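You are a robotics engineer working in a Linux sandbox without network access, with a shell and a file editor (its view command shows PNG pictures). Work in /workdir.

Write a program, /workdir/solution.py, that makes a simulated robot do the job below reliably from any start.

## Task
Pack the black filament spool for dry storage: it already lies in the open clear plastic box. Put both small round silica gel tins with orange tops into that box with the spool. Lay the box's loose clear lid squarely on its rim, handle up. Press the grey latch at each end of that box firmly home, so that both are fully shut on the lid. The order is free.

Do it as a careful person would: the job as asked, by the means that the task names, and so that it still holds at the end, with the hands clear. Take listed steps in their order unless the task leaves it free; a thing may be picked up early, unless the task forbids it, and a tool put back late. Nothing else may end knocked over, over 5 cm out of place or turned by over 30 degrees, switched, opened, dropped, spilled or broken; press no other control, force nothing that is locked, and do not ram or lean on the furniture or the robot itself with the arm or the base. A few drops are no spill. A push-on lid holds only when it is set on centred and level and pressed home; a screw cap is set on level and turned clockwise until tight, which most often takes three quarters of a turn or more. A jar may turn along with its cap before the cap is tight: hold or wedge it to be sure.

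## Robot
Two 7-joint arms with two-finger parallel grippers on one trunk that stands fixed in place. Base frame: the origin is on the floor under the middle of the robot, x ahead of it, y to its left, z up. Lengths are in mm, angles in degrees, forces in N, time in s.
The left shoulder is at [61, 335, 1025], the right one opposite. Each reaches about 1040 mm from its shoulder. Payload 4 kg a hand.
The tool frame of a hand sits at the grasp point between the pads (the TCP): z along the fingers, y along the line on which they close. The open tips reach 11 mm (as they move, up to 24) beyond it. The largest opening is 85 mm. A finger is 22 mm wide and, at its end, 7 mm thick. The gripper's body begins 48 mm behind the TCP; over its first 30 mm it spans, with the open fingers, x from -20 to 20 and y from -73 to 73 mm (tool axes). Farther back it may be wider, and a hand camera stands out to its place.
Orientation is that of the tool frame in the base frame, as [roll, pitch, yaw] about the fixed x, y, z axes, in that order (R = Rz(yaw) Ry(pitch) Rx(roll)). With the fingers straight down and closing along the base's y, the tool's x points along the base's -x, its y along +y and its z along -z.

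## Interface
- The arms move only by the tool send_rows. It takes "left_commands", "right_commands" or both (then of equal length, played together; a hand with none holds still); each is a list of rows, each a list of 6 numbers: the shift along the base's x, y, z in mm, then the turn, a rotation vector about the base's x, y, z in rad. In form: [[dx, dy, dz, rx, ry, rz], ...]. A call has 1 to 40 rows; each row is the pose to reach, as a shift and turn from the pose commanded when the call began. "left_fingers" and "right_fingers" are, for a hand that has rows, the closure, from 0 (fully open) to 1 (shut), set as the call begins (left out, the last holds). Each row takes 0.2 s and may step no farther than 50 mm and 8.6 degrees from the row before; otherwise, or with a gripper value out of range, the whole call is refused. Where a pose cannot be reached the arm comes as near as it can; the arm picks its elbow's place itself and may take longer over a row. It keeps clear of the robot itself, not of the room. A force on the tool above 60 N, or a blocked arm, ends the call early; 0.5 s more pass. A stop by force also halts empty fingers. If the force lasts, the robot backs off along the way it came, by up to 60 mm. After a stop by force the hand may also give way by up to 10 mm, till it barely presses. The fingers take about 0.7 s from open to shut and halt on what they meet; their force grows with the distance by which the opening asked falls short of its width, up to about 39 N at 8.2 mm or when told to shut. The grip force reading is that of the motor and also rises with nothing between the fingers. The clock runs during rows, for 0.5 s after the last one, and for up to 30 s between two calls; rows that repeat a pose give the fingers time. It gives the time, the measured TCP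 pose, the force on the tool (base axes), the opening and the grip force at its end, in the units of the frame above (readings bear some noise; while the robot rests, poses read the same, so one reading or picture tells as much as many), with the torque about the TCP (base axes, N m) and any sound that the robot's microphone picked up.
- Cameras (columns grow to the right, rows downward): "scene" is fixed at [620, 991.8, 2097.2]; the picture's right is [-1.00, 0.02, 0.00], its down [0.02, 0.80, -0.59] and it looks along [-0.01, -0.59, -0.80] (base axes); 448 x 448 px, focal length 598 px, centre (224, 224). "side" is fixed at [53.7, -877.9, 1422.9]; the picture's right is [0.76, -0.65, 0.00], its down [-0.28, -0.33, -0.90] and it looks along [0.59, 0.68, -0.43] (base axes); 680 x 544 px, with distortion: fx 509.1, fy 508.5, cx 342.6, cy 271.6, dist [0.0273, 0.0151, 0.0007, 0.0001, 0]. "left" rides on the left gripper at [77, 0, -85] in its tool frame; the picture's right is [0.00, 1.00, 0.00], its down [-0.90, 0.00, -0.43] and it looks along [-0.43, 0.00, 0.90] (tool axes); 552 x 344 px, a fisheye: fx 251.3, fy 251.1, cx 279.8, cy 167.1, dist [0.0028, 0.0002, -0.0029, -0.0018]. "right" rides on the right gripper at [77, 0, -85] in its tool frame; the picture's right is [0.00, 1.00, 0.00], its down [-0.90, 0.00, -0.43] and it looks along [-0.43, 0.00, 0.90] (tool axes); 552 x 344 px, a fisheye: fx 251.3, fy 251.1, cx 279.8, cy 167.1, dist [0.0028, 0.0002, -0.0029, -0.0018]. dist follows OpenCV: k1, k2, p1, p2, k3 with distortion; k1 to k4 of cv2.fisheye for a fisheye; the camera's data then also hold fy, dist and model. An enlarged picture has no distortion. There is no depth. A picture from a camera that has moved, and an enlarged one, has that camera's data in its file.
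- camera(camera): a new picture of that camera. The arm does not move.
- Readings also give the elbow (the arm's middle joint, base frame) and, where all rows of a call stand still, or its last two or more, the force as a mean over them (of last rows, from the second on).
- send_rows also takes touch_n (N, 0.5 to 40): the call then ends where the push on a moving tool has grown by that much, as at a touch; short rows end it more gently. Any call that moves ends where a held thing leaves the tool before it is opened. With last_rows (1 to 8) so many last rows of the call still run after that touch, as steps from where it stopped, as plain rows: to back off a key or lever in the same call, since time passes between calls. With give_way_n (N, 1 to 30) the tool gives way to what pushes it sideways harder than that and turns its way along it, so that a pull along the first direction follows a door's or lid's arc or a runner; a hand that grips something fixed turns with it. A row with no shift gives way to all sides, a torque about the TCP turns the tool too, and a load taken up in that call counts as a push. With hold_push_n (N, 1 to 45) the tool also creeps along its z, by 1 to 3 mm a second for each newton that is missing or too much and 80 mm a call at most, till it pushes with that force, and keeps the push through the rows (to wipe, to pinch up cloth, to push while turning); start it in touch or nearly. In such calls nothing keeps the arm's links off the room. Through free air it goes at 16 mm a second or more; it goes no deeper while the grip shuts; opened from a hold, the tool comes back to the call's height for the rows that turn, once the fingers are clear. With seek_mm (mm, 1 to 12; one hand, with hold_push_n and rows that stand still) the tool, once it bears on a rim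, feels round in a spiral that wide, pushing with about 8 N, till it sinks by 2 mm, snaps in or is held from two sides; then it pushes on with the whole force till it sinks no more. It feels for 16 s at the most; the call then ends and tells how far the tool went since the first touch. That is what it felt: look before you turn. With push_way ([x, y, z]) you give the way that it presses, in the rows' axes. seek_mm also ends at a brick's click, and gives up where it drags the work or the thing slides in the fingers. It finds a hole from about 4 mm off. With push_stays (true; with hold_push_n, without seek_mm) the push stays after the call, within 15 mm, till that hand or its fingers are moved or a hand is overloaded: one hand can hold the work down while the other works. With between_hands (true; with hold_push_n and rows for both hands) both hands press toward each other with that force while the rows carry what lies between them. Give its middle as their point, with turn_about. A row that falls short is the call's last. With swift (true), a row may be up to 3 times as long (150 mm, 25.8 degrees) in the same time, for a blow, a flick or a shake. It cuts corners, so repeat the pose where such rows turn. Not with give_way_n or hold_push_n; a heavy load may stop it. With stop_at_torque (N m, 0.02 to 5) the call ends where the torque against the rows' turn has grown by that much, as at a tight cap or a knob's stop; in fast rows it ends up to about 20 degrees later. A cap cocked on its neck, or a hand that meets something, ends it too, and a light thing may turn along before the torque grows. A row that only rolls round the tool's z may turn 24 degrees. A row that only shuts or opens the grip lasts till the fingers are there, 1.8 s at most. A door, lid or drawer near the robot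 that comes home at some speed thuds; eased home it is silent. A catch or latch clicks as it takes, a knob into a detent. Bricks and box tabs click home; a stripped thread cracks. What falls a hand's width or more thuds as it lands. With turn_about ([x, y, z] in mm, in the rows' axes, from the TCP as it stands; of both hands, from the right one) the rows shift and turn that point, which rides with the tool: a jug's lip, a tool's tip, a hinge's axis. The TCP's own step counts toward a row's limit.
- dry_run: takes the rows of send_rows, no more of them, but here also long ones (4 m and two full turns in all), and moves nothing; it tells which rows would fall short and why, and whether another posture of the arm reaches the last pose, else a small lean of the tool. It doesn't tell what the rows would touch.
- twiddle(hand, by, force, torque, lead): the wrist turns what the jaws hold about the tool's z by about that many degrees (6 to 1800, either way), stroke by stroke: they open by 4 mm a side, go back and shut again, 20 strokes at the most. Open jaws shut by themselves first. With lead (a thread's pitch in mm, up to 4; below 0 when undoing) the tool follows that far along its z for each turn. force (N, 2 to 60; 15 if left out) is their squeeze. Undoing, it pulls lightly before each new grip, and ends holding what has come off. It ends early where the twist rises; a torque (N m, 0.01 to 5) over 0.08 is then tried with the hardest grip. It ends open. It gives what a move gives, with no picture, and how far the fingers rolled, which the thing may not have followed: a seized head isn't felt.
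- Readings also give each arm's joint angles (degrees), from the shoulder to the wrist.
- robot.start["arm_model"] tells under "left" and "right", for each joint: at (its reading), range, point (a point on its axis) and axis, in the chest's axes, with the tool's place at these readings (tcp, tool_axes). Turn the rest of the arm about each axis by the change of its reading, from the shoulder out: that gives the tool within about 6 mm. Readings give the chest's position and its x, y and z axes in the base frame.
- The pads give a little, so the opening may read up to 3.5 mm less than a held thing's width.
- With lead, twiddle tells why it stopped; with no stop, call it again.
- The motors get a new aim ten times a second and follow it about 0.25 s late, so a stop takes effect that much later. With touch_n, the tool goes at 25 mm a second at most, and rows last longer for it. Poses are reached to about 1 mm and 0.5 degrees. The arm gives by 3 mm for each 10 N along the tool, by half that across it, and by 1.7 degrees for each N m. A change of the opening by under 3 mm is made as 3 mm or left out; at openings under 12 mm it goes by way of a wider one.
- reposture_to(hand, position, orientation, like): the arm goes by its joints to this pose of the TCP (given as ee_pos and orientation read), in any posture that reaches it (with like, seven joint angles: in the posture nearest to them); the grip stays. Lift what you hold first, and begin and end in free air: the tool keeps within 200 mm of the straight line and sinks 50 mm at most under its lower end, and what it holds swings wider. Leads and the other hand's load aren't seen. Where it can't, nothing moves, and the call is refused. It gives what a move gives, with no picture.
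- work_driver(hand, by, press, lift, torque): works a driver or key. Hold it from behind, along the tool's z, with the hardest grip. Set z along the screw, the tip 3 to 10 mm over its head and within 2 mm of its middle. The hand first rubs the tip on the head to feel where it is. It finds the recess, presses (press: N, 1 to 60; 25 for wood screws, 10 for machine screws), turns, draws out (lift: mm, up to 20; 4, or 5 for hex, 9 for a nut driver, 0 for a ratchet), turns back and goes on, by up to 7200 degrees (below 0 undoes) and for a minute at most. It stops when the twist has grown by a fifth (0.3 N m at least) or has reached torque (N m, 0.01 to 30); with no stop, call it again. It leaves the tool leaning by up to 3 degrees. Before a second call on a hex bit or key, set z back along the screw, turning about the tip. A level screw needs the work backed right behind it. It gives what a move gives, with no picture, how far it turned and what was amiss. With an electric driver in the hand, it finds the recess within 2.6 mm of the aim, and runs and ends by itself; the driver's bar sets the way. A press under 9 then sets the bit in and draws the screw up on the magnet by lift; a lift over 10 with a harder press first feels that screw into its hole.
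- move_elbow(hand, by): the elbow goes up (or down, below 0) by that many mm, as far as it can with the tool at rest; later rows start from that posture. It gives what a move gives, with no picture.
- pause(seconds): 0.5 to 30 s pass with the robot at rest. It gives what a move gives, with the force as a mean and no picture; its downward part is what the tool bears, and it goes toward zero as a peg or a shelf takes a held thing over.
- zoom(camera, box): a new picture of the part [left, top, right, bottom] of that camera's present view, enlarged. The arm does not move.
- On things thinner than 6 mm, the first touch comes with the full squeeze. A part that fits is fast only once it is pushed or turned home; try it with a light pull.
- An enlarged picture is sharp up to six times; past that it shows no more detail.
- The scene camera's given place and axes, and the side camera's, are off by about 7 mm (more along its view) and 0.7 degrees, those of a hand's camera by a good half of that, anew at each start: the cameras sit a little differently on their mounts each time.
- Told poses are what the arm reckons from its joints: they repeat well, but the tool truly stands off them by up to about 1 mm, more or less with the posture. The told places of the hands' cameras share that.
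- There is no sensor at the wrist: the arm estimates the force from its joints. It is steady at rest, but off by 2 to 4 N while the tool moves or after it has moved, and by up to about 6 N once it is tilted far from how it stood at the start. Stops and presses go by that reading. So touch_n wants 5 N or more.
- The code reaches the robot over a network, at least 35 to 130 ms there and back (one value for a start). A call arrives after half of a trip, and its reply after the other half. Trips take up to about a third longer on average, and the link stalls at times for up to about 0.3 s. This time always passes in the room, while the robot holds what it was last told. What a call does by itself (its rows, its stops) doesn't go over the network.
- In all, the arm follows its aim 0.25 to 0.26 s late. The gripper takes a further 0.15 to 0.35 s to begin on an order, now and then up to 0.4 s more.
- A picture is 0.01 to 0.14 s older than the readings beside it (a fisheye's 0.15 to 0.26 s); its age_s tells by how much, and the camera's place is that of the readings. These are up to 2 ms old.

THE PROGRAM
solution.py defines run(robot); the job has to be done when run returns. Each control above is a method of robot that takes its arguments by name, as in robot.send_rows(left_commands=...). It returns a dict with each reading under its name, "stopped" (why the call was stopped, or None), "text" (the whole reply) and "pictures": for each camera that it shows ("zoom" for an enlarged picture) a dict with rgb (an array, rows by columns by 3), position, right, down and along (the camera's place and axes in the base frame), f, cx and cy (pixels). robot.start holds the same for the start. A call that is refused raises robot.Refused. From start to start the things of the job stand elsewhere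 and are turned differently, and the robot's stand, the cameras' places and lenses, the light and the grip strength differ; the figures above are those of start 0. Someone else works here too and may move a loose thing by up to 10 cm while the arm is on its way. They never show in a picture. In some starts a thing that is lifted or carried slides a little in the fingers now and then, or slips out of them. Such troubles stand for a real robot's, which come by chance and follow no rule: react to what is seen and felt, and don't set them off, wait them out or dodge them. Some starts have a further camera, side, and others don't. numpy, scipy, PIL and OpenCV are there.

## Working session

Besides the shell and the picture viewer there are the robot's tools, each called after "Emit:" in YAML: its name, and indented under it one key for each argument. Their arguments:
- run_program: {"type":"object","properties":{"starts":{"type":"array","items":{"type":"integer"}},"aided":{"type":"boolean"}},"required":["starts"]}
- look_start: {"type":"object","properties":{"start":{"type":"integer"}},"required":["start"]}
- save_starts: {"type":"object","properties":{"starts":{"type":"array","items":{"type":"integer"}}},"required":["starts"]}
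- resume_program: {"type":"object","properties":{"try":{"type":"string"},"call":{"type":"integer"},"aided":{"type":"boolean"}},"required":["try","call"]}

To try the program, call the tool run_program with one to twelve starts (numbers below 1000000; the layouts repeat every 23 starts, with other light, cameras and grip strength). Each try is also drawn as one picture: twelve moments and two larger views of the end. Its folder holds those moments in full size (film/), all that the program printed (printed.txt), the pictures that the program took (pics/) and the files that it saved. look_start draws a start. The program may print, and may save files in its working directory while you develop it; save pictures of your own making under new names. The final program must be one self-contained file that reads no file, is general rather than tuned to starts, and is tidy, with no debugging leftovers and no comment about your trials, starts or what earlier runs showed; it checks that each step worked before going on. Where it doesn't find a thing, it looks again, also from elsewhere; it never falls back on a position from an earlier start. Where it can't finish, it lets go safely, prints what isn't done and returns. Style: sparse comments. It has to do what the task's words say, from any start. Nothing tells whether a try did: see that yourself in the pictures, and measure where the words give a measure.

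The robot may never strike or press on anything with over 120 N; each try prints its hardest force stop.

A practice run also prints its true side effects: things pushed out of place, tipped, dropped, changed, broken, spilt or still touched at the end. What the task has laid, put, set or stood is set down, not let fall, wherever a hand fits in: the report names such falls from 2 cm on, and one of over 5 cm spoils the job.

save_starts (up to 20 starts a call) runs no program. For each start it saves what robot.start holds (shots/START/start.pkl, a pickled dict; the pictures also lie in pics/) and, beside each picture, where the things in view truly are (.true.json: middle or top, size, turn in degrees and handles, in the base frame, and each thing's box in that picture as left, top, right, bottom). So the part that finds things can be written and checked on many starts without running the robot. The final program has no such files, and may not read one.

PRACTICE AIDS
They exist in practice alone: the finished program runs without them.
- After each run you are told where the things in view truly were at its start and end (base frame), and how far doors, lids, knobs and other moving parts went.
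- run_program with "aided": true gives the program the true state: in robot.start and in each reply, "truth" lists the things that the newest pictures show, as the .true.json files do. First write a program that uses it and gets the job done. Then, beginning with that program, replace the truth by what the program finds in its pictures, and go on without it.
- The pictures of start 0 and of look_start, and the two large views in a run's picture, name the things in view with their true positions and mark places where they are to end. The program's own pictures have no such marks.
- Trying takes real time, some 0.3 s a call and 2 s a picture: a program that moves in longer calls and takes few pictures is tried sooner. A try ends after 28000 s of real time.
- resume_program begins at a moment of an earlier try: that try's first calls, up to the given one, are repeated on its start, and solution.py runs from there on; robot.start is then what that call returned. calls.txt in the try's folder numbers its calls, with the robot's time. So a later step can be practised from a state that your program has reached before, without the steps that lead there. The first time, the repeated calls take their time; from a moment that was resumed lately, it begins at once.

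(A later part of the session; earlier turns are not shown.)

```bash
cd /workdir; cat dev/parts/c_motion.py
```

```text
def slab_distance(offsets):
    """Signed distance to a block, from a point's offsets beyond each pair of its faces."""
    d = np.stack(offsets, -1)
    return np.linalg.norm(np.maximum(d, 0), axis=-1) + np.minimum(d.max(-1), 0)


class Obstacles:
    """Distances to the box, to its latches and to upright cylinders (x, y, radius, top)."""

    def __init__(self, box, cylinders=(), lidded=False, latches=(-1, 1)):
        self.to_box, self.cylinders, self.lidded, self.latches = inverse(box), cylinders, lidded, latches

    def __call__(self, points):
        x, y, z = np.moveaxis(apply(self.to_box, points), -1, 0)
        height = np.clip(z / RIM, 0, 1)
        wall = np.maximum(abs(x) - FLOOR_HALF[0] - 14 * height, abs(y) - FLOOR_HALF[1] - 19 * height)
        if self.lidded:
            near = [slab_distance([wall - 4, z - RIM]), slab_distance([abs(x) - 55, abs(y) - 105, abs(z - RIM) - 38]),
                    slab_distance([abs(x) - LID_HALF[0], abs(y) - LID_HALF[1], abs(z - RIM + 5) - 17])]
        else:
            near = [slab_distance([abs(wall) - 4, z - RIM]), slab_distance([abs(wall - 3) - 7, abs(z - RIM + 11) - 11])]
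        near += [slab_distance([abs(x) - LATCH_HALF, abs(end * y - PIVOT_Y - 25) - 29, abs(z - PIVOT_Z - 16) - 20])
                 for end in self.latches]
        near += [slab_distance([np.hypot(points[..., 0] - cx, points[..., 1] - cy) - radius, points[..., 2] - top])
                 for cx, cy, radius, top in self.cylinders]
        return np.min(near, axis=0)

    def chair(self, points, shoulder):
        """Distance to the space in front of the desk, beyond the left shoulder, where the chair stands."""
        x, y, z = np.moveaxis(apply(self.to_box, points), -1, 0)
        lane = apply(self.to_box, abs(shoulder))[1] + 95
        return slab_distance([x + 560, lane - y, z - 500])


def hand_balls(opening):
    """Balls (x, y, z, radius) in the tool frame that cover the wrist and the gripper."""
    balls = [(0, 0, z, 41) for z in (-270, -235, -200, -165, -135)]
    balls += [(0, 0, -108, 39), (0, 0, -68, 23), (80, 0, -97, 21), (-42, 0, -96, 19), (-42, 0, -119, 19)]
    for s in (-1, 1):
        pad = s * (opening / 2 + 4)
        balls += [(56, s * 28, -155, 23), (0, s * 54, -85, 21), (0, s * (opening / 2 + 22), -45, 19),
                  (0, s * 30, -60, 21), (0, s * (opening / 2 + 16), -20, 15)]
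        balls += [(x, pad, z, 6) for x in (-6, 6) for z in (-5, 5, 15)]
    return np.array(balls, float)


def hand_clearance(poses, opening, obstacles):
    balls = hand_balls(opening)
    centres = np.einsum('...ij,bj->...bi', poses[..., :3, :3], balls[:, :3]) + poses[..., None, :3, 3]
    return (obstacles(centres) - balls[:, 3]).min(-1)


class Kinematics:
    """One arm's model, evaluated for many postures at once."""

    def __init__(self, start, side):
        model = start['arm_model'][side]
        chest, axes = np.array(start['chest position']), np.array(start['chest axes'])
        self.zero = np.array(model['at'])
        self.low, self.high = np.array(model['range']).T
        self.points = np.array(model['point']) @ axes + chest
        self.axes = np.array(model['axis']) @ axes
        self.axes /= np.linalg.norm(self.axes, axis=1)[:, None]
        self.cross = np.array([np.cross(np.eye(3), a) for a in self.axes])
        self.tcp = np.array(model['tcp']) @ axes + chest
        self.turn = Rotation.from_matrix((np.array(model['tool_axes']) @ axes).T).as_matrix()
        self.shoulder = self.points[1]
        self.hand_length = np.linalg.norm(self.tcp - self.points[5])
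        self.upper, self.lower = np.linalg.norm(np.diff(self.points[[1, 3, 5]], axis=0), axis=1)

    def forward(self, q):
        angles = np.radians(q - self.zero)[..., None, None]
        turns = np.eye(3) + np.sin(angles) * self.cross + (1 - np.cos(angles)) * (self.cross @ self.cross)
        R, t = np.tile(np.eye(3), (len(q), 1, 1)), np.zeros((len(q), 3))
        points, axes = [], []
        for i in range(7):
            points.append(R @ self.points[i] + t)
            axes.append(R @ self.axes[i])
            R = R @ turns[:, i]
            t = points[-1] - R @ self.points[i]
        T = np.tile(np.eye(4), (len(q), 1, 1))
        T[:, :3, :3], T[:, :3, 3] = R @ self.turn, R @ self.tcp + t
        return T, np.stack(points, 1), np.stack(axes, 1)

    def approach(self, q, goals, rounds, elbows=None):
        """Follows the goals with the least joint motion, as the arm does; also gives the error left."""
        for _ in range(rounds):
            T, points, axes = self.forward(q)
            shift, turn = difference(T, goals)
            error = np.c_[shift, 300 * turn]
            J = np.concatenate([np.cross(axes, T[:, None, :3, 3] - points), 300 * axes], 2)
            if elbows is not None:
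                error = np.c_[error, elbows - points[:, 3]]
                J = np.concatenate([J, np.cross(axes, points[:, 3:4] - points) * (np.arange(7) < 3)[:, None]], 2)
            step = np.linalg.solve(J @ np.swapaxes(J, 1, 2) + 100 * np.eye(7), J @ error[..., None])[..., 0]
            step /= np.maximum(1, abs(step).max(1) / 0.35)[:, None]
            q = q + np.degrees(step)
        return q, np.linalg.norm(error, axis=1), points

    def stretch(self, poses):
        """How far the wrist is from the shoulder, as a share of the arm's length."""
        wrist = poses[..., :3, 3] - self.hand_length * poses[..., :3, 2]
        return np.linalg.norm(wrist - self.shoulder, axis=-1) / (self.upper + self.lower)

    def margin(self, q):
        return np.minimum(q - self.low, self.high - q).min(1)

    def postures(self, goals):
        """Several elbow-up postures for each goal: their joint angles and which goal each belongs to."""
        swivels = np.radians(np.arange(-75, 76, 18.75))
        owner = np.repeat(np.arange(len(goals)), len(swivels))
        swivel = np.tile(swivels, len(goals))[:, None]
        line = goals[owner, :3, 3] - self.hand_length * goals[owner, :3, 2] - self.shoulder
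        length = np.linalg.norm(line, axis=1, keepdims=True)
        sideways = np.cross(line, UP)
        sideways /= np.linalg.norm(sideways, axis=1, keepdims=True)
        along = (length ** 2 + self.upper ** 2 - self.lower ** 2) / (2 * length)
        elbows = along * line / length + np.sqrt(np.maximum(self.upper ** 2 - along ** 2, 0)) * (
            np.cos(swivel) * np.cross(sideways, line / length) + np.sin(swivel) * sideways)
        q = np.tile([0.0, 35, 0, 75, 0, 60, 0], (len(owner), 1))
        now = self.forward(q[:1])[1][0, 5] - self.shoulder
        q[:, 0] = wrap(bearing(line.T) - bearing(now)) * np.sign(self.axes[0, 2])
        q = self.approach(q, goals[owner], 22, self.shoulder + elbows)[0]
        flipped = q * (1, 1, 1, 1, 1, -1, 1) + (0, 0, 0, 0, 180, 0, 180)
        owner = np.tile(owner, 2)
        q, error, _ = self.approach(wrap(np.r_[q, flipped]), goals[owner], 5)
        good = (error < 1) & (self.margin(q) > 4)
        return q[good], owner[good]

    def rate(self, q, paths, obstacles):
        """The cost of following each path from its posture; infinite where that fails or comes too near."""
        margin, room, elbow = np.full((3, len(q)), np.inf)
        ok = np.ones(len(q), bool)
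        for k in range(1, paths.shape[1]):
            length, angle = apart(paths[:, k - 1], paths[:, k])
            steps = int(max(length.max() / 35, angle.max() / 7)) + 1
            for i in range(1, steps + 1):
                q, error, points = self.approach(q, between(paths[:, k - 1], paths[:, k], i / steps), 3)
                ok &= error < 3
                margin = np.minimum(margin, self.margin(q))
                links = np.stack([points[:, 3] + s * (points[:, 5] - points[:, 3]) for s in np.linspace(0, 1, 6)], 1)
                room = np.minimum(room, np.minimum(obstacles(links), links[..., 2] - DESK - 100).min(1) - 48)
                upper = np.stack([self.shoulder + s * (points[:, 3] - self.shoulder) for s in np.linspace(0.1, 1, 7)], 1)
                room = np.minimum(room, obstacles.chair(np.concatenate([upper, links], 1), self.shoulder).min(1) - 52)
                twin = np.linalg.norm(links[..., :2] - self.shoulder[:2] * (1, -1), axis=-1).min(1)
                room = np.minimum(room, twin - 200)
                elbow = np.minimum(elbow, points[:, 3, 2] - self.shoulder[2])
        cost = np.maximum(0, 25 - margin) + 0.8 * np.maximum(0, 38 - room) + 0.1 * np.maximum(0, 200 - elbow)
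        return np.where(ok & (margin > 4) & (room > 8), cost, np.inf)


class Route:
    """A chain of tool poses, the first of them in free air, with what its maker wants to keep about it."""

    def __init__(self, poses, cost=0.0, **notes):
        self.poses, self.cost, self.posture, self.arm = np.array(poses), cost, None, None
        self.__dict__.update(notes)


def closure(opening):
    return float(np.clip(1 - opening / 85.0, 0, 1))


class Arm:
    def __init__(self, robot, side):
        self.robot, self.side = robot, side
        self.model = Kinematics(robot.start, side)
        self.read(robot.start)
        self.aim = self.at

    def read(self, reply):
        self.at = pose(reply[self.side + '_ee_pos'])
        self.at[:3, :3] = Rotation.from_euler('xyz', reply[self.side + '_orientation'], degrees=True).as_matrix()
        self.joints = np.array(reply[self.side + '_joint angles'], float)
        self.width, self.squeeze = reply[self.side + '_width'], reply.get(self.side + '_gripper_force')
        self.force = np.array(reply.get(self.side + '_mean force') or reply[self.side + '_ft_force'], float)

    def rows(self, poses):
        return [np.r_[difference(self.aim, T)].tolist() for T in poses]

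    def move(self, *goals, step=40.0, rest=0, opening=None, touch=None):
        """Goes straight through the goals, step mm a row. With touch, tells whether it was stopped by one."""
        chain, last = [], self.aim
        for goal in goals:
            length, angle = apart(last, goal)
            count = int(max(length / step, angle / min(7.0, step / 5)) * 1.2) + 1
            shares = np.arange(1, count + 1) / count
            chain += [between(last, goal, s - 0.2 * np.sin(2 * np.pi * s) / (2 * np.pi)) for s in shares]
            last = goal
        chain += [last] * rest
        extras = {} if touch is None else {'touch_n': touch}
        if opening is not None:
            extras[self.side + '_fingers'] = closure(opening)
        for first in range(0, len(chain), 40):
            part = chain[first:first + 40]
            reply = self.robot.send_rows(**{self.side + '_commands': self.rows(part)}, **extras)
            self.read(reply)
            self.aim = part[-1]
            if reply['stopped'] or apart(self.at, self.aim)[0] > 20:
                self.aim = self.at
                if touch is None or not reply['stopped']:
                    raise Trouble(f"the {self.side} arm stopped short: {reply['stopped'] or 'out of reach'}")
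                return True
        return False

    def grip(self, opening):
        self.move(rest=6, opening=opening)

    def rise(self, z=TRAVEL):
        """Goes up to that height, and towards the shoulder as far as the arm's length asks."""
        if self.aim[2, 3] < z - 5:
            goal = raised(self.aim, z)
            back = towards(bearing(self.model.shoulder - goal[:3, 3]))
            goals = [shifted(goal, d * back) for d in range(0, 300, 20)]
            self.move(next((T for T in goals if self.model.stretch(T) < 0.97), goal))

    def best_route(self, routes, obstacles):
        """The cheapest route that the arm can follow, from its present posture or from a new one."""
        routes = sorted((r for r in routes if abs(self.model.stretch(r.poses) - 0.67).max() < 0.318), key=lambda r: r.cost)
        best = Route([], np.inf)
        for first in range(0, min(len(routes), 120), 24):
            batch = routes[first:first + 24]
            if best.cost < batch[0].cost + 25:
                break
            paths, base = np.array([[self.aim, *r.poses] for r in batch]), np.array([r.cost for r in batch])
            costs = base + self.model.rate(np.tile(self.joints, (len(batch), 1)), paths, obstacles)
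            options = [(costs.min(), costs.argmin(), None)]
            q, owner = self.model.postures(paths[:, 1]) if costs.min() > base[0] + 8 else ([], [])
            if len(q):
                paths[:, 0] = paths[:, 1]
                costs = base[owner] + self.model.rate(q, paths[owner], obstacles) + 5 + 0.02 * abs(q - self.joints).max(1)
                options.append((costs.min(), owner[costs.argmin()], q[costs.argmin()]))
            for cost, index, posture in options:
                if cost < best.cost:
                    best = Route(**{**batch[index].__dict__, 'cost': cost, 'posture': posture, 'arm': self})
        return best if np.isfinite(best.cost) else None

    def begin(self, route, opening=None):
        """Goes to the first pose of a route."""
        T = route.poses[0]
        if route.posture is None:
            self.move(T, rest=2, opening=opening)
            return
        try:
            reply = self.robot.reposture_to(
                hand=self.side, position=T[:3, 3].tolist(), like=route.posture.tolist(),
                orientation=Rotation.from_matrix(T[:3, :3]).as_euler('xyz', degrees=True).tolist())
        except self.robot.Refused as refusal:
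            raise Trouble(f'the {self.side} arm could not change its posture: {refusal}')
        self.read(reply)
        self.aim = self.at if reply['stopped'] else T
        if reply['stopped']:
            raise Trouble(f"the {self.side} arm stopped short: {reply['stopped']}")
        self.move(rest=3, opening=opening)
```

```bash
cd /workdir; cat dev/parts/d_job.py; cat dev/parts/b_aided.py
```

```text
CAMERA = np.array([77.0, 0.0, -85.0])
CAMERA_LEAN = 25.4
TIN_OPENING, TIN_RELEASE, LID_OPENING = 74, 62, 24


def tip_depth(lean, opening):
    """How far the fingers' lowest corner lies under the tool point."""
    reach = 26.5 - 14 * (opening / 85.0) ** 2.5
    return reach * np.cos(np.radians(lean)) + 12 * abs(np.sin(np.radians(lean)))


def pinch(slope, swing, upper):
    """In the lid's frame: one finger under the handle and one over it, reaching in from the short end."""
    T = pose(turn=(-slope, 0, 0)) @ pose(turn=(0, 0, -swing)) @ pose(turn=(-90, 0, 0)) @ pose(turn=(0, 0, 90 * (upper + 1)))
    return shifted(T, (-np.clip(1.2 * swing, -20, 20), HANDLE_Y, HANDLE_Z) - 8 * T[:3, 2])


def cheapest(routes):
    return min((r for r in routes if r), key=lambda r: r.cost, default=None)


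class Job:
    def __init__(self, robot):
        self.robot = robot
        self.arms = [Arm(robot, side) for side in ('left', 'right')]
        self.eyes = Eyes(robot)
        self.lidded = False

    def obstacles(self, tins=()):
        things = [(*t[:2], TIN_RADIUS, t[2] + TIN_HEIGHT / 2) for t in tins]
        things.append((*self.eyes.spool[:2], SPOOL_RADIUS, DESK + SPOOL_TOP))
        return Obstacles(self.eyes.box, things, self.lidded)

    def other(self, arm):
        return self.arms[arm is self.arms[0]]

    def make_way(self, route, load=((0, 0, 0),)):
        """Takes the other hand out of the way of this route, and of a load given in the tool's frame."""
        arm, worker = self.other(route.arm), route.arm
        chain = [worker.aim, *route.poses]
        chain = [between(A, B, k / 4) for A, B in zip(chain, chain[1:]) for k in range(1, 5)]
        wrists = np.array([apply(T, (0, 0, -worker.model.hand_length)) for T in chain])
        points = np.concatenate([apply(T, [(0, 0, -140), *load]) for T in chain]
                                + [wrists + s * (worker.model.shoulder + 250 * UP - wrists) for s in (0, 0.25, 0.5)])

        def room(T):
            return np.linalg.norm(apply(T, [(0, 0, -d) for d in (0, 100, 200, 290)])[:, None] - points, axis=-1).min()

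        if room(arm.aim) > 250:
            return
        arm.rise()
        shoulder = arm.model.shoulder
        places = [tool((*(shoulder + radius * towards(np.sign(shoulder[1]) * turn))[:2], TRAVEL + 80), heading, 10)
                  for radius in (340, 440, 540) for turn in (0, 20, 40, 60) for heading in range(0, 360, 60)]
        way = arm.best_route([Route([T], max(0, 290 - room(T)) + apart(arm.aim, T)[0] / 80 + apart(arm.aim, T)[1] / 30)
                              for T in places], self.obstacles())
        print('#park', arm.side, way and (way.poses[0][:3, 3].round(), room(way.poses[0]).round(), way.posture is not None))
        if way:
            arm.begin(way)

    def view(self, arm, target, distance, turn=0.0):
        """Points the hand camera at the target from about that distance, turned that much from the arm's line."""
        line = bearing(target - arm.model.shoulder)
        routes = []
        for scale, slant, share in itertools.product((1, 0.85, 1.15), (0, 12, 24, 36, 48), (1, 0.7, 0.4)):
            heading = line + share * turn
            ray = np.sin(np.radians(slant)) * towards(heading) - np.cos(np.radians(slant)) * UP
            T = tool((0, 0, 0), heading, slant + CAMERA_LEAN - 8)
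            T = shifted(T, target - scale * distance * ray - apply(T, CAMERA))
            if T[2, 3] > TRAVEL - 40:
                routes.append(Route([T], 40 * abs(scale - 1) + slant / 3 + (1 - share) * abs(turn) / 2))
        route = arm.best_route(routes, self.obstacles())
        if not route:
            return False
        self.make_way(route)
        arm.rise()
        arm.begin(route, opening=85)
        print('view', arm.side, route.poses[0][:3, 3].round(), route.cost, route.posture is not None, arm.joints)
        return True

    def study_box(self, arm):
        for turn in (-45, 45, 0):
            if self.view(arm, apply(self.eyes.box, [0, 0, RIM]), 400, turn):
                self.eyes.look(arm.side, 'box')

    def in_box(self, tin):
        return bool(np.all(abs(apply(inverse(self.eyes.box), tin)[:2]) < FLOOR_HALF))

    def tin_routes(self, arm, tin, others, spots):
        """Ways to carry the tin to one of the spots, each given with a cost of its own."""
        obstacles, routes = self.obstacles(others), []
        line = bearing(tin - arm.model.shoulder)

        def grip(lean):
            return tool((-12 * np.sin(np.radians(lean)), 0, tip_depth(lean, 2 * TIN_RADIUS) + 2), 0, lean)

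        def shafts(bases, headings, T, slant, opening, wanted):
            """The grip at each base and heading, and the cost of going out: slant mm along the fingers, then up."""
            turns = np.array([flat(0, 0, 0, h) for h in headings])
            rises = np.r_[0, 20, np.linspace(45, TRAVEL - 30 - bases[0][2] - T[2, 3], 10)]
            shaft = np.array([raised(drawn_back(T, T[2, 3] + min(z, slant)), T[2, 3] + z) for z in rises])
            poses = np.array([pose(base) for base in bases])[:, None, None] @ (turns[:, None] @ shaft)
            room = hand_clearance(poses, opening, obstacles).min(-1)
            stretch = abs(arm.model.stretch(poses) - 0.68).max(-1)
            costs = 1.5 * np.maximum(0, wanted - room) + 200 * np.maximum(0, stretch - 0.24)
            return poses[:, :, 0], np.where((room > 6) & (stretch < 0.305), costs, np.inf)

        fine, coarse = np.arange(0, 360, 7.5), np.arange(0, 360, 15)
        for lean in (0, 10, 20, 30, 40, 50, 58, -10, -20):
            starts = [(slant, *shafts([tin - TIN_HEIGHT / 2 * UP], fine, grip(lean), slant, TIN_OPENING, 20))
                      for slant in ((0,) if self.in_box(spots[0][0]) else (0, 70))]
            if not any(np.isfinite(costs).any() for _, _, costs in starts):
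                continue
            tip = max(0, lean - 30) * self.in_box(spots[0][0])
            setting = pose((TIN_RADIUS, 0, 0), (0, tip, 0)) @ pose((-TIN_RADIUS, 0, 0)) @ grip(lean)
            places, place_costs = shafts([s for s, _ in spots], coarse, setting, np.inf, TIN_RELEASE, 25)
            place_costs += np.array([cost for _, cost in spots])[:, None]
            for slant, (picks,), (pick_costs,) in starts:
                for pick, heading, cost in zip(picks, fine, pick_costs):
                    costs = cost + place_costs + abs(wrap(coarse - heading)) / 20
                    for k in np.argsort(costs.min(0))[:7:2]:
                        if not np.isfinite(costs[:, k].min()):
                            break
                        place = places[costs[:, k].argmin(), k]
                        near = raised(drawn_back(pick, pick[2, 3] + slant), pick[2, 3] + 70)
                        high = DESK + RIM + 60 if self.in_box(place[:3, 3]) else pick[2, 3] + 12
                        routes.append(Route([raised(near, TRAVEL - 30), near, pick, shifted(pick, 12 * UP), raised(pick, high),
                                             drawn_back(place, high), place, drawn_back(place, TRAVEL - 30)],
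                                            costs[:, k].min() + abs(wrap(heading - line)) / 25 + abs(lean - 15) / 5
                                            + slant / 20 + tip / 4))
        return routes

    def tin_plan(self, tin, others, spots):
        obstacles = self.obstacles(others)
        spots = [(s, cost) for s, cost in spots if obstacles(s + 10 * UP) > TIN_RADIUS + 20]
        return cheapest(arm.best_route(self.tin_routes(arm, tin, others, spots), obstacles) for arm in self.arms if spots)

    def tin_route(self, tin, others):
        """Into the box; failing that, along the desk to a place from which there is a way into it."""
        box = self.eyes.box
        grid = [apply(box, (x, y, FLOOR)) for x in range(-75, 101, 25) for y in range(-150, 151, 25)]
        spots = [(s, 0 if any(map(self.in_box, others)) else 20 - np.linalg.norm(s - self.eyes.spool) / 12) for s in grid]
        route = self.tin_plan(tin, others, spots)
        x, y, _ = apply(inverse(box), tin)
        for along in (-150, 150, -220, 220, -300, 300):
            if route:
                break
            stop = apply(box, (x, y + along, 0))
            if slab_distance(abs(apply(inverse(self.eyes.lid), stop)[:2]) - LID_HALF) > 60:
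                onward = self.tin_plan(stop + TIN_HEIGHT / 2 * UP, others, spots)
                route = onward and onward.cost < 60 and self.tin_plan(tin, others, [(stop, 0)])
        return route

    def put_tin(self, index):
        eyes = self.eyes
        route = self.tin_route(eyes.tins[index], [t for k, t in enumerate(eyes.tins) if k != index])
        if not route:
            raise Trouble('no way to reach a tin')
        arm = route.arm
        print('tin route', arm.side, route.cost, route.posture, [(T[:3, 3].round().tolist(), round(yaw_of(T)), round(180 - tilt_of(T))) for T in route.poses[[2, 6]]])
        self.make_way(route)
        arm.rise()
        was = eyes.tins[index].copy()
        arm.begin(route, TIN_OPENING)
        eyes.look(arm.side, 'tin_high')
        if np.linalg.norm(eyes.tins[index] - was) > 6:
            raise Trouble('the tin was moved')
        _, near, pick, lifted, up, across, place, out = route.poses
        arm.move(near, rest=2)
        eyes.look(arm.side, 'tin_near')
        if np.linalg.norm(eyes.tins[index] - was) > 6:
            raise Trouble('the tin was moved')
        arm.move(pick, step=10, touch=12)
        arm.grip(0)
        print('grip', arm.width, arm.at[:3, 3], arm.force)
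        if abs(arm.width - 47) > 4:
            arm.grip(TIN_OPENING)
            raise Trouble('missed the tin')
        try:
            arm.move(lifted, step=8, rest=2)
            eyes.look(arm.side, 'tin_held')
            arm.move(up, across, step=30, rest=2)
            eyes.look(arm.side, 'tin_across')
            print('across', arm.width)
            arm.move(drawn_back(place, min(across[2, 3], place[2, 3] + 25)), step=30, rest=2)
            eyes.look(arm.side, 'tin_low')
            arm.move(place, step=5, touch=8)
        except Trouble:
            print('width', arm.width, arm.at[:3, 3])
            eyes.look(arm.side, 'tin_lost')
            raise
        print('placed', arm.width, arm.at[:3, 3], arm.force)
        arm.grip(TIN_RELEASE)
        arm.move(drawn_back(place, place[2, 3] + 90), step=25, rest=2)
        eyes.look(arm.side, 'tin_placed')
        arm.move(out, rest=2)
        eyes.look(arm.side, 'tin_out')
        if not self.in_box(eyes.tins[index]):
            raise Trouble('not in the box yet')

    def lid_gap(self, lid):
        """How far the lid is from the box and its latches, seen from above."""
        x, y = apply(inverse(self.eyes.box) @ lid, outline(LID_HALF, count=21))[:, :2].T
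        return min(slab_distance([abs(x) - BOX_HALF[0], abs(y) - BOX_HALF[1]]).min(),
                   slab_distance([abs(x) - LATCH_HALF, abs(y) - PIVOT_Y - 54]).min())

    def lid_routes(self, arm, lid):
        box, obstacles = self.eyes.box, self.obstacles()
        local = apply(inverse(box), lid[:3, 3])
        away = box[:3, 1] * np.sign(local[1]) if abs(local[1]) > BOX_HALF[1] else box[:3, 0] * np.sign(local[0])
        aside = next((d for d in range(0, 150, 10) if self.lid_gap(shifted(lid, d * away)) > 25), 150) * away
        back = -towards(bearing(lid[:3, 3] - arm.model.shoulder))
        back -= away * min(0.0, back @ away)
        carry, routes = DESK + RIM + 55, []
        for swing, upper, flip, pull in itertools.product(range(-50, 51, 10), (1, -1), (0, 180), (20, 70)):
            slope = 26 + 0.0048 * swing ** 2
            hold, pick = pinch(slope, swing, upper), lid @ pinch(slope + 4, swing, upper)
            seat = box @ flat(0, 0, RIM - SKIRT, flip)
            lifted = shifted(lid, 22 * UP)
            clear = shifted(lifted, aside + pull * back)
            high, above = raised(clear, carry), raised(seat, carry)
            middle = between(high, above, 0.5)
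            middle = shifted(middle, -70 * towards(bearing(middle[:3, 3] - arm.model.shoulder)))
            near = pick @ pose((0, 0, -50))
            poses = np.array([raised(near, TRAVEL - 20), near, pick] + [L @ hold for L in (lifted, clear, high, middle, above, seat)]
                             + [seat @ pinch(slope + 4, swing, upper) @ pose((0, 0, -50))])
            stretch = abs(arm.model.stretch(poses) - 0.68).max()
            if stretch > 0.3:
                continue
            column = np.array([between(poses[a], poses[a + 1], k / 6) for a in (0, 1, 4) for k in range(7)])
            room = hand_clearance(column, LID_OPENING, obstacles).min()
            if room > 10:
                routes.append(Route(poses, 0.8 * max(0, 40 - room) + 200 * max(0, stretch - 0.24) + swing ** 2 / 120
                                    + pull / 30 + apart(lid, seat)[1] / 20, hold=hold, flip=flip, lean=(swing, upper)))
        return routes

    def lid_plan(self, lid):
        return cheapest(arm.best_route(self.lid_routes(arm, lid), self.obstacles()) for arm in self.arms)

    def drag_lid(self):
        """Slides the lid along the desk to where a hand can take it by the handle's corner."""
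        lid, obstacles = self.eyes.lid, self.obstacles()
        handle = apply(lid, (0, HANDLE_Y, HANDLE_Z))
        arm = min(self.arms, key=lambda a: np.linalg.norm(handle - a.model.shoulder))
        line = bearing(arm.model.shoulder - handle)
        for length, turn in itertools.product((50, 75, 100, 125), (0, -35, 35, -70, 70)):
            goal = shifted(lid, length * towards(line + turn))
            if self.lid_gap(goal) < min(20, self.lid_gap(lid)):
                continue
            if not any(arm.model.stretch(r.poses).max() < 0.975 for r in self.lid_routes(arm, goal)) or not self.lid_plan(goal):
                continue
            routes = []
            for post, lean, roll in itertools.product((0, 180), (0, 15, 30), (0, -12, 12, -22, 22, -32, 32)):
                grip = tool((0, HANDLE_Y, HANDLE_Z + 5), post, lean, roll)
                pick, drop = lid @ grip, goal @ grip
                start = raised(shifted(pick, 120 * towards(line)), TRAVEL - 20)
                poses = np.array([start, pick @ pose((0, 0, -60)), pick, drop, drop @ pose((0, 0, -60)),
                                  raised(shifted(drop, 60 * towards(line)), TRAVEL - 20)])
                column = np.array([between(poses[a], poses[a + 1], k / 6) for a in range(5) for k in range(7)])
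                if hand_clearance(column, 40, obstacles).min() > 15:
                    routes.append(Route(poses, abs(roll) / 4 + abs(lean - 15) / 5 + 200 * max(0, arm.model.stretch(poses).max() - 0.93)))
            route = arm.best_route(routes, obstacles)
            if route:
                break
        else:
            raise Trouble('the lid is out of reach')
        print('drag', length, turn, route.cost)
        _, near, pick, drop, off, out = route.poses
        self.make_way(route)
        arm.rise()
        arm.begin(route, 40)
        arm.move(near, rest=2)
        self.eyes.look(arm.side, 'drag_near')
        arm.move(pick, step=10, touch=12)
        arm.grip(0)
        print('drag grip', arm.width)
        arm.move(drop, step=8, rest=1)
        arm.grip(40)
        arm.move(off, out, rest=2)
        self.eyes.look(arm.side, 'drag_done')

    def settle(self, arm, goal):
        for _ in range(3):
            shift, turn = difference(arm.at, goal)
            if np.linalg.norm(shift) < 0.6 and np.degrees(np.linalg.norm(turn)) < 0.15:
                break
            aim = shifted(arm.aim, shift)
            aim[:3, :3] = Rotation.from_rotvec(turn).as_matrix() @ aim[:3, :3]
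            arm.move(aim, rest=2)
            print('  settle', np.round(difference(arm.at, goal)[0], 1), np.degrees(difference(arm.at, goal)[1]).round(2))

    def put_lid(self):
        eyes = self.eyes
        arm = min(self.arms, key=lambda a: np.linalg.norm(eyes.lid[:3, 3] - a.model.shoulder))
        route = self.lid_plan(eyes.lid)
        if route:
            arm = route.arm
        if arm.side not in self.studied:
            self.study_box(arm); self.studied.add(arm.side)
        for turn in (0,):
            if self.view(arm, eyes.lid[:3, 3], 480, turn):
                eyes.look(arm.side, 'lid_view')
        route = self.lid_plan(eyes.lid)
        if not route:
            self.drag_lid()
            route = self.lid_plan(eyes.lid)
            if not route:
                raise Trouble('no way to take the lid')
        arm = route.arm
        print('lid route', arm.side, route.cost, route.posture, route.lean, route.flip, route.poses[:, :3, 3].round().tolist())
        self.make_way(route, apply(inverse(route.hold), outline(LID_HALF - 100, count=3)))
        arm.rise()
        was = eyes.lid.copy()
        arm.begin(route, LID_OPENING)
        eyes.look(arm.side, 'lid_high')
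        _, near, pick, lifted, clear, high, middle, above, seat, out = route.poses
        if apart(eyes.lid, was)[0] > 5:
            raise Trouble('the lid was moved')
        arm.move(near, rest=2)
        eyes.look(arm.side, 'lid_near')
        if apart(eyes.lid, was)[0] > 5:
            raise Trouble('the lid was moved')
        arm.move(pick, step=8, touch=12, rest=1)
        print('at pick', arm.at[:3, 3] - pick[:3, 3], arm.force)
        arm.grip(0)
        print('#grip', arm.side, route.lean, route.flip, arm.width, arm.squeeze)
        eyes.look(arm.side, 'lid_gripped')
        arm.move(lifted, step=5, rest=3)
        eyes.look(arm.side, 'lid_lifted')
        print('  tool', arm.at[:3, 3], arm.width)
        arm.move(clear, high, step=20, rest=3)
        eyes.look(arm.side, 'lid_up')
        arm.move(middle, step=20, rest=3)
        eyes.look(arm.side, 'lid_middle')
        arm.move(above, step=20, rest=3)
        eyes.look(arm.side, 'lid_above')
        print('  tool', arm.at[:3, 3], arm.width)
        eyes.look('scene', 'lid_above_scene')
        fix = (eyes.box[:3, 3] - eyes.lid[:3, 3] - (above[:3, 3] - arm.at[:3, 3])) * (1, 1, 0)
        seat = shifted(seat, fix)
        arm.move(shifted(seat, 25 * UP), step=8, rest=2)
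        self.settle(arm, shifted(seat, 25 * UP))
        eyes.look(arm.side, 'lid_hover')
        print('#hover', (np.array(eyes.lid_raw['centre']) - eyes.box[:3, 3]).round(), eyes.lid_raw['tilt'])
        arm.move(shifted(arm.aim, -27 * UP), step=4, touch=7, rest=2)
        for radius in (4, 8, 12):
            centre, chain = eyes.box, []
            for k in range(40):
                r, a = radius * min(1, (k + 1) / 10, (39 - k) / 6), k * 2 * np.pi / 13
                chain.append(centre @ flat(r * np.cos(a), r * np.sin(a), 0, r / 8 * np.sin(k * np.pi / 4)) @ inverse(centre) @ arm.aim)
            reply = self.robot.send_rows(**{arm.side + '_commands': arm.rows(chain)}, hold_push_n=6, push_way=[0, 0, -1])
            arm.read(reply); arm.aim = arm.at
            print('#seat', radius, (arm.at[:3, 3] - seat[:3, 3]).round(1))
            if arm.at[2, 3] - seat[2, 3] < 1.5:
                break
        eyes.look(arm.side, 'lid_down')
        out = arm.aim @ inverse(route.poses[-2]) @ out
        arm.move(out @ pose((0, 0, 50)), step=5)
        arm.grip(LID_OPENING)
        self.lidded = True
        arm.move(out, step=15, rest=2)
        eyes.look(arm.side, 'lid_released')
        if self.view(arm, apply(eyes.box, [0, 0, RIM]), 400, 0):
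            eyes.look(arm.side, 'lidded')

    def latch_routes(self, arm, end):
        hinge, routes = self.eyes.box @ latch_frame(end, 0), []
        inward = hinge[:3, 1]
        obstacles = Obstacles(self.eyes.box, lidded=True, latches=())
        for turn, lean, along in itertools.product((0, -15, 15, -30, 30, -42, 42, -52, 52, -62, 62), (56, 64, 72), (0, -35, 35)):
            T = tool((0, 0, 0), bearing(inward) + turn, lean)
            corners = apply(T, [(11, y, 25) for y in (-8, 8)])
            tip = corners[np.argmax(corners @ inward)]
            arc = [shifted(T, apply(self.eyes.box @ latch_frame(end, a), (along, -2, 37)) - tip)
                   for a in (105, 90, 75, 60, 45, 30, 15, 3)]
            near = shifted(arc[0], -45 * inward - 25 * T[:3, 2])
            poses = np.array([raised(near, TRAVEL - 20), near] + arc)
            stretch = arm.model.stretch(poses).max()
            balls = hand_balls(0)
            balls = balls[balls[:, 2] < -30]
            room = (obstacles(np.array([apply(P, balls[:, :3]) for P in poses])) - balls[:, 3]).min()
            if room > 5:
                routes.append(Route(poses, abs(turn) / 4 + abs(lean - 72) / 5 + abs(along) / 4 + 200 * max(0, stretch - 0.93)
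                                    + max(0, 20 - room), inward=inward, end=end, note=(turn, lean, along, room)))
        return routes

    def shut_latches(self):
        eyes = self.eyes
        options = [[arm.best_route(self.latch_routes(arm, end), self.obstacles()) for arm, end in zip(self.arms, ends)]
                   for ends in ((1, -1), (-1, 1))]
        options = [o for o in options if all(o)]
        if not options:
            raise Trouble('the latches are out of reach')
        routes = min(options, key=lambda o: sum(r.cost for r in o))
        for route in routes:
            arm = route.arm
            print('latch route', arm.side, route.end, route.cost, route.note, route.posture)
            arm.rise()
            arm.begin(route, 0)
            eyes.look(arm.side, 'latch_high')
            arm.move(route.poses[1], rest=2)
            eyes.look(arm.side, 'latch_near')
            print('  joints', arm.joints, arm.model.forward(arm.joints[None])[1][0, 3].round())
        for route in routes:
            arm = route.arm
            arm.move(route.poses[2], step=15, rest=3)
            route.rest = arm.force
            for T in route.poses[3:]:
                pass
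            arm.move(*route.poses[3:], step=6, rest=3, touch=12)
            print('  arc', arm.at[:3, 3] - route.poses[-1][:3, 3], arm.force - route.rest)
            eyes.look(arm.side, 'latch_pressed')
        for k in range(14):
            rows = {}
            for route in routes:
                arm = route.arm
                goal = shifted(arm.aim, 2 * route.inward)
                rows[arm.side + '_commands'] = arm.rows([goal] * 3)
                arm.aim = goal
            reply = self.robot.send_rows(**rows)
            for route in routes:
                route.arm.read(reply)
            push = [(r.rest - r.arm.force) @ r.inward for r in routes]
            print('  press', np.round(push, 1), [round((r.arm.at[:3, 3] - r.poses[-1][:3, 3]) @ r.inward, 1) for r in routes], [l for l in reply['text'].split('\n') if 'sound' in l or 'click' in l])
            if min(push) > 18 or max(push) > 30:
                break
        print('#press', k, np.round(push, 1), [round((r.arm.at[:3, 3] - r.poses[-1][:3, 3]) @ r.inward, 1) for r in routes])
        rows = {}
        for route in routes:
            arm = route.arm
            goals = [shifted(arm.aim, -d * route.inward) for d in (4, 10, 20, 35, 55, 70, 70, 70)]
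            rows[arm.side + '_commands'] = arm.rows(goals)
            arm.aim = goals[-1]
        reply = self.robot.send_rows(**rows)
        for route in routes:
            route.arm.read(reply)
            eyes.look(route.arm.side, 'latch_shut')
            route.arm.move(raised(route.arm.aim, TRAVEL - 20), rest=2)
            eyes.look(route.arm.side, 'latch_shut_high')
        eyes.look('scene', 'end_scene')

    def attempt(self, step, *args):
        for _ in range(5):
            try:
                return step(*args)
            except Trouble as trouble:
                print('TROUBLE', trouble)
                for arm in self.arms:
                    arm.rise()

    def run(self):
        arm = min(self.arms, key=lambda a: np.linalg.norm(self.eyes.box[:3, 3] - a.model.shoulder))
        self.study_box(arm); self.studied = {arm.side}
        for index in (0, 1):
            self.attempt(self.put_tin, index)
        self.attempt(self.put_lid)
        self.attempt(self.shut_latches)


def run(robot):
    np.set_printoptions(suppress=True, precision=2, legacy='1.25')
    send = robot.send_rows
    def spy(**kw):
        reply = send(**kw)
        extra = [l for l in reply['text'].split('\n') if not l.startswith(('left_', 'right_', 'chest', 't:', 'left joints', 'right joints'))]
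        if extra or reply['stopped']:
            print('   >>', reply['t'], str(extra)[:90])
        return reply
    robot.send_rows = spy
    Job(robot).run()

import json, builtins
LOG = open('log.txt', 'w')
def print(*a):
    builtins.print(*a, file=LOG, flush=True)
    if __name__ == 'sol' or str(a[0]).startswith(('TROU', '   >>', '#')) and 'click' not in str(a): builtins.print(*a)
class Eyes:
    def __init__(self, robot):
        self.robot = robot; self.box = self.lid = self.spool = None; self.tins = []; self.angles = {-1: 70, 1: 70}
        self.log = []
        self.take(robot.start, 'start')

    def take(self, reply, tag):
        tins = []
        for o in reply.get('truth', []):
            n = o['name']
            if n == 'low storage box rim':
                self.box = flat(o['top'][0], o['top'][1], DESK, o['yaw'])
            elif n == 'low storage box lid':
                self.lid = flat(o['centre'][0], o['centre'][1], o['centre'][2] - 25, o['yaw']); self.lid_tilt = o['tilt']; self.lid_raw = o
            elif n == 'silica gel tin':
                tins.append(np.array(o['centre']))
            elif n == 'filament spool':
                self.spool = np.array(o['centre'])
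            elif n.endswith('latch') and n.startswith('low storage'):
                self.angles[-1 if 'front' in n else 1] = o['now']
        self.seen = tins
        if not self.tins:
            self.tins = tins
        elif len(tins) == 2:
            self.tins = min((tins, tins[::-1]), key=lambda o: min(np.linalg.norm(a - b) for a, b in zip(o, self.tins)))
        elif tins:
            k = int(np.argmin([np.linalg.norm(t - tins[0]) for t in self.tins])); self.tins[k] = tins[0]
        if self.spool is None:
            self.spool = apply(self.box, [10, -108, 35])

    def look(self, camera, tag):
        reply = self.robot.camera(camera=camera)
        self.take(reply, tag)
        keep = [o for o in reply['truth'] if o['name'].startswith(('low storage', 'silica', 'filament spool'))]
        self.log.append(dict(tag=tag, camera=camera, position=list(map(float, reply['pictures'][camera]['position'])), truth=keep))
        json.dump(self.log, open('looks.json', 'w'))
        print('look', tag, camera, 'box', self.box[:2, 3], yaw_of(self.box).round(), 'lid', self.lid_raw['centre'], self.lid_raw['yaw'], self.lid_raw['tilt'], 'tins', [t.tolist() for t in self.seen], self.angles)
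```

```bash
cd /workdir; cat dev/vlib.py; cat dev/common.py dev/data.py dev/fake.py dev/exp.sh; cat dev/t_l6.py dev/t_c2.py
```

```text
import numpy as np, cv2, itertools, sys, time
from scipy.ndimage import gaussian_filter1d, minimum_filter1d
from scipy.optimize import minimize
from data import *
import os
GREY=np.array([93,88,96],np.float32)*float(os.environ.get('G',1.07)); HALF=0.5; LUM=float(os.environ.get('LUM',0.2)); SOFT=float(os.environ.get('SOFT',12)); PRIOR=float(os.environ.get('PRIOR',5)); FW=float(os.environ.get('FW',30)); BLURS=eval(os.environ.get('BLURS','(2.0,1.2,0.8)'))
for n in ('a_geom','c_motion','b_vision'): exec(open(f'/workdir/dev/parts/{n}.py').read())
np.set_printoptions(suppress=True,precision=2,linewidth=160,legacy='1.25')
CAM=np.eye(4); CAM[:3]=np.array([[0,1,0],[-.9035,0,-.4286],[-.4286,0,.9035],[77,0,-85]]).T
OPEN={'tin_high':74,'tin_near':74,'tin_held':47,'tin_across':47,'tin_low':47,'tin_placed':62,'tin_out':62,'box':85,'lid_view':85,'lidded':85}
def mkmount(v):
    m=Mount(3,.3); m.offset=np.array(v,float); return m
def mkview(l,mount=None):
    p=loadpic(l['file']); mount=mount or Mount(3,.3)
    if l['camera'] in('left','right'):
        return View(p,mount,OPEN.get(l['tag'],0 if l['tag'].startswith('latch') else 24 if l['tag'] in('lid_high','lid_near','lid_released') else 10))
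    return View(p,mount)
def tbox(l):
    o=tr(l,'low storage box rim')
    return flat(*o[0]['top'][:2],DESK,o[0]['yaw']) if o else None
def tlid(l):
    o=tr(l,'low storage box lid')
    return flat(*o[0]['centre'][:2],o[0]['centre'][2]-25,o[0]['yaw']) if o else None
def tang(l):
    a={-1:70,1:70}
    for o in l['truth']:
        if 'latch' in o['name']: a[-1 if 'front' in o['name'] else 1]=o['now']
    return a
def err(T,U):
    D=inverse(U)@T; return np.array([D[0,3],D[1,3],yaw_of(D)])
def mvec(M): return np.r_[M[:3,3],Rotation.from_matrix(M[:3,:3]).as_rotvec(degrees=True)]
def overlay(v,blocks,at,sc=1.7,gain=1.3):
    im=cv2.resize(np.clip(v.picture['rgb'][:,:,::-1]*(gain*(0.6+0.4*v.free[...,None])),0,255).astype(np.uint8),None,fx=sc,fy=sc,interpolation=cv2.INTER_CUBIC)
    e=Edges(v,blocks,at,1.0,5)
    for p,w,r in zip(e.pixels,e.weights,e.table[:,10]):
        if w>0:
            r=r/w; c=(0,255,0) if r>.3 else (0,255,255) if r>-.1 else (0,0,255)
            u=((p+.5)*sc).astype(int); im[u[1]-1:u[1]+1,u[0]-1:u[0]+1]=c
    return im
def show(ims,cols):
    H=max(i.shape[0] for i in ims); W=max(i.shape[1] for i in ims)
    ims=[np.pad(i,((0,H-i.shape[0]),(0,W-i.shape[1]),(0,0))) for i in ims]
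    while len(ims)%cols: ims.append(ims[0]*0)
    cv2.imwrite('/workdir/dev/m.png',np.vstack([np.hstack(ims[i:i+cols]) for i in range(0,len(ims),cols)]))
import pickle, json, glob, numpy as np
def load(s):
    return pickle.load(open(f'/workdir/shots/{s}/start.pkl','rb'))
def truth(s):
    seen={}
    for f in glob.glob(f'/workdir/shots/{s}/pics/*.true.json'):
        for o in json.load(open(f))['things']:
            o=dict(o); o.pop('box',None); seen[json.dumps(o)]=o
    return list(seen.values())
import glob,os,json,numpy as np,cv2
from looks import looks
from meas import loadpic
def runs(pattern='0[01][2349]_start*'):
    return sorted(os.path.basename(d) for d in glob.glob('/workdir/runs/'+pattern) if os.path.exists(d+'/looks.json') and os.path.basename(d)[:3] in ('012','014','019'))
def tr(l,name):
    return [o for o in l['truth'] if o['name']==name]
# kinematic stand-in for the robot: checks plans without the simulator
import sys, time, numpy as np, importlib.util
from common import *
from scipy.spatial.transform import Rotation
def loadsol():
    spec=importlib.util.spec_from_file_location('sol','/workdir/solution.py'); m=importlib.util.module_from_spec(spec); spec.loader.exec_module(m); return m
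S=loadsol()
class Fake:
    fake=True
    class Refused(Exception): pass
    def __init__(s,n):
        s.start=load(n); s.T=truth(n); s.start['truth']=s.T
        s.k={a:S.Kinematics(s.start,a) for a in('left','right')}; s.q={a:s.k[a].zero[None].copy() for a in s.k}
        s.aim={a:s.k[a].forward(s.q[a])[0][0] for a in s.k}; s.w={a:85 for a in s.k}; s.t=0; s.held={}
    def reply(s):
        r={'stopped':None,'text':'t: 0','t':s.t,'truth':s.T}
        for a in s.k:
            T=s.k[a].forward(s.q[a])[0][0]
            r[a+'_ee_pos']=T[:3,3]; r[a+'_orientation']=Rotation.from_matrix(T[:3,:3]).as_euler('xyz',degrees=True)
            r[a+'_joint angles']=s.q[a][0].round(); r[a+'_width']=s.w[a]; r[a+'_ft_force']=[0,0,0]
        return r
    def send_rows(s,**kw):
        for a in s.k:
            if a+'_fingers' in kw:
                s.w[a]=85*(1-kw[a+'_fingers'])
                if kw[a+'_fingers']<1: s.held.pop(a,None)
                else:
                    for o in s.T:
                        P=S.flat(*o.get('centre',[0,0,0]),o.get('yaw',0))
                        if o['name']=='silica gel tin' and np.linalg.norm(P[:3,3]-s.aim[a][:3,3])<30: s.w[a]=47; s.held[a]=(o,S.inverse(s.aim[a])@P)
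                        if o['name']=='low storage box lid' and np.linalg.norm(S.apply(P,[0,-100,18])-s.aim[a][:3,3])<55: s.w[a]=10; s.held[a]=(o,S.inverse(s.aim[a])@P)
            base=s.aim[a]; prev=base
            for row in kw.get(a+'_commands',[]):
                T=base.copy(); T[:3,3]+=row[:3]; T[:3,:3]=Rotation.from_rotvec(row[3:]).as_matrix()@T[:3,:3]
                d,an=S.apart(prev,T); assert d<=50 and an<=8.6,(d,an); prev=T
                s.q[a],e,_=s.k[a].approach(s.q[a],T[None],5); s.aim[a]=T; s.t+=.2
            if a in s.held:
                o,G=s.held[a]; P=s.aim[a]@G; o['centre']=P[:3,3].round(1).tolist(); o['yaw']=round(S.yaw_of(P),1)
        return s.reply()
    def reposture_to(s,hand,position,orientation,like):
        s.q[hand]=np.array([like]); s.aim[hand]=s.k[hand].forward(s.q[hand])[0][0]; s.t+=5; return s.reply()
    def camera(s,camera):
        r=s.reply(); r['pictures']={camera:{'position':[0,0,0]}}; return r
if __name__=='__main__':
    for n in sys.argv[1:]:
        t=time.time(); f=Fake(int(n)); print('=====',n); S.run(f); print('cpu',time.time()-t,'robot',f.t)
#!/bin/bash
# usage: exp.sh file  -> solution.py = library + experiment
cd /workdir; python3 - "$1" <<'P'
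import sys,glob
s=''.join(open(f'/workdir/dev/parts/{n}.py').read() for n in ('a_geom','b_aided','c_motion','d_job'))
open('/workdir/solution.py','w').write(s[:s.index('def run(robot):')]+open(sys.argv[1]).read())
P
from t_l1 import *
bl=lid_blocks(); R=[]
noskirt=[b for b in bl if abs(abs(b[0][1,3])-247.25)>.1]
ridges=[b for b in bl if b[0][2,3]>15]
for run,l,v,T in lidviews(('lidded',)):
    B=tbox(l); lb=latch_blocks(-1,70)+latch_blocks(1,70)
    b=refine([v],lb,snap([v],lb,B@flat(5,-4,0,1),15,3)); o=[]
    for m in (noskirt,ridges):
        a=refine([v],m,snap([v],m,T@flat(7,-6,0,1.5),15,3)); o+=[err(a,b)-err(T,B),round(match([v],m,a)[0],2)]
    print(run,l['camera'][0],err(b,B),np.round(match([v],lb,b),2),*o); R.append(np.r_[err(b,B),o[0],o[2]])
print(np.mean(R,0),np.std(R,0))
for run in runs():
    for l in looks(run):
        if l['tag'] in('latch_shut_high',) and (run,l['camera']) in MF and tbox(l) is not None and run[:3]=='019':
            v=mkview(l,mkmount(MF[run,l['camera']])); B=tbox(l); e=1 if apply(inverse(B),v.pose[:3,3])[1]>0 else -1
            print(run,l['tag'],e,tang(l)[e],np.round([match([v],latch_blocks(e,a),B,1.3)[0] for a in (0,4,8,12,16,24,35,50,70)],2))
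from vlib import *
from common import *
def e2(T,U):
    e=err(T,U); e[2]=(e[2]+90)%180-90; return e
bl=lid_blocks()
def find(v,centre,half,T):
    C=search(v,bl[3:],DESK,DESK+18,centre,half)
    C=[refine([v],bl[3:],snap([v],bl[3:],c,12,2)) for c in C]; M=[match([v],bl[3:],c) for c in C]; m=[a*min(1,b/450) for a,b in M]
    if not C: return '-'
    k=np.argmax(m); good=[np.linalg.norm(e2(c,T)[:2])<55 for c in C]
    h=[match([v],bl[:3],C[k]@flat(0,0,0,f))[0] for f in ((0,180) if abs(err(C[k],T)[2])<90 else (180,0))]
    return '%s%d %.2f/%d h%.2f %.2f w%.2f'%('OK' if good[k] else 'XX',k,m[k],M[k][1],*h,max([0]+[x for x,g in zip(m,good) if not g]))
if sys.argv[1]=='s':
  for s in range(0,26):
    st=load(s); T=tlid({'truth':truth(s)}); B=tbox({'truth':truth(s)})
    print(s,' | '.join(cam+' '+find(View(st['pictures'][cam],Mount(7,.7),85 if cam=='right' else None),B[:2,3],650,T) for cam in ('scene','side','right')),flush=True)
else:
  for run in runs():
    L=[l for l in looks(run) if tlid(l) is not None]; B=tbox([l for l in looks(run) if tbox(l) is not None][0])
    print(run,' | '.join(l['tag']+l['camera'][0]+' '+find(mkview(l),B[:2,3] if l['tag']=='box' else tlid(l)[:2,3]+(60,-50),650 if l['tag']=='box' else 250,tlid(l)) for l in [l for l in L if l['tag']=='box'][:1]+[l for l in L if l['tag']=='lid_view'][:2]),flush=True)
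```

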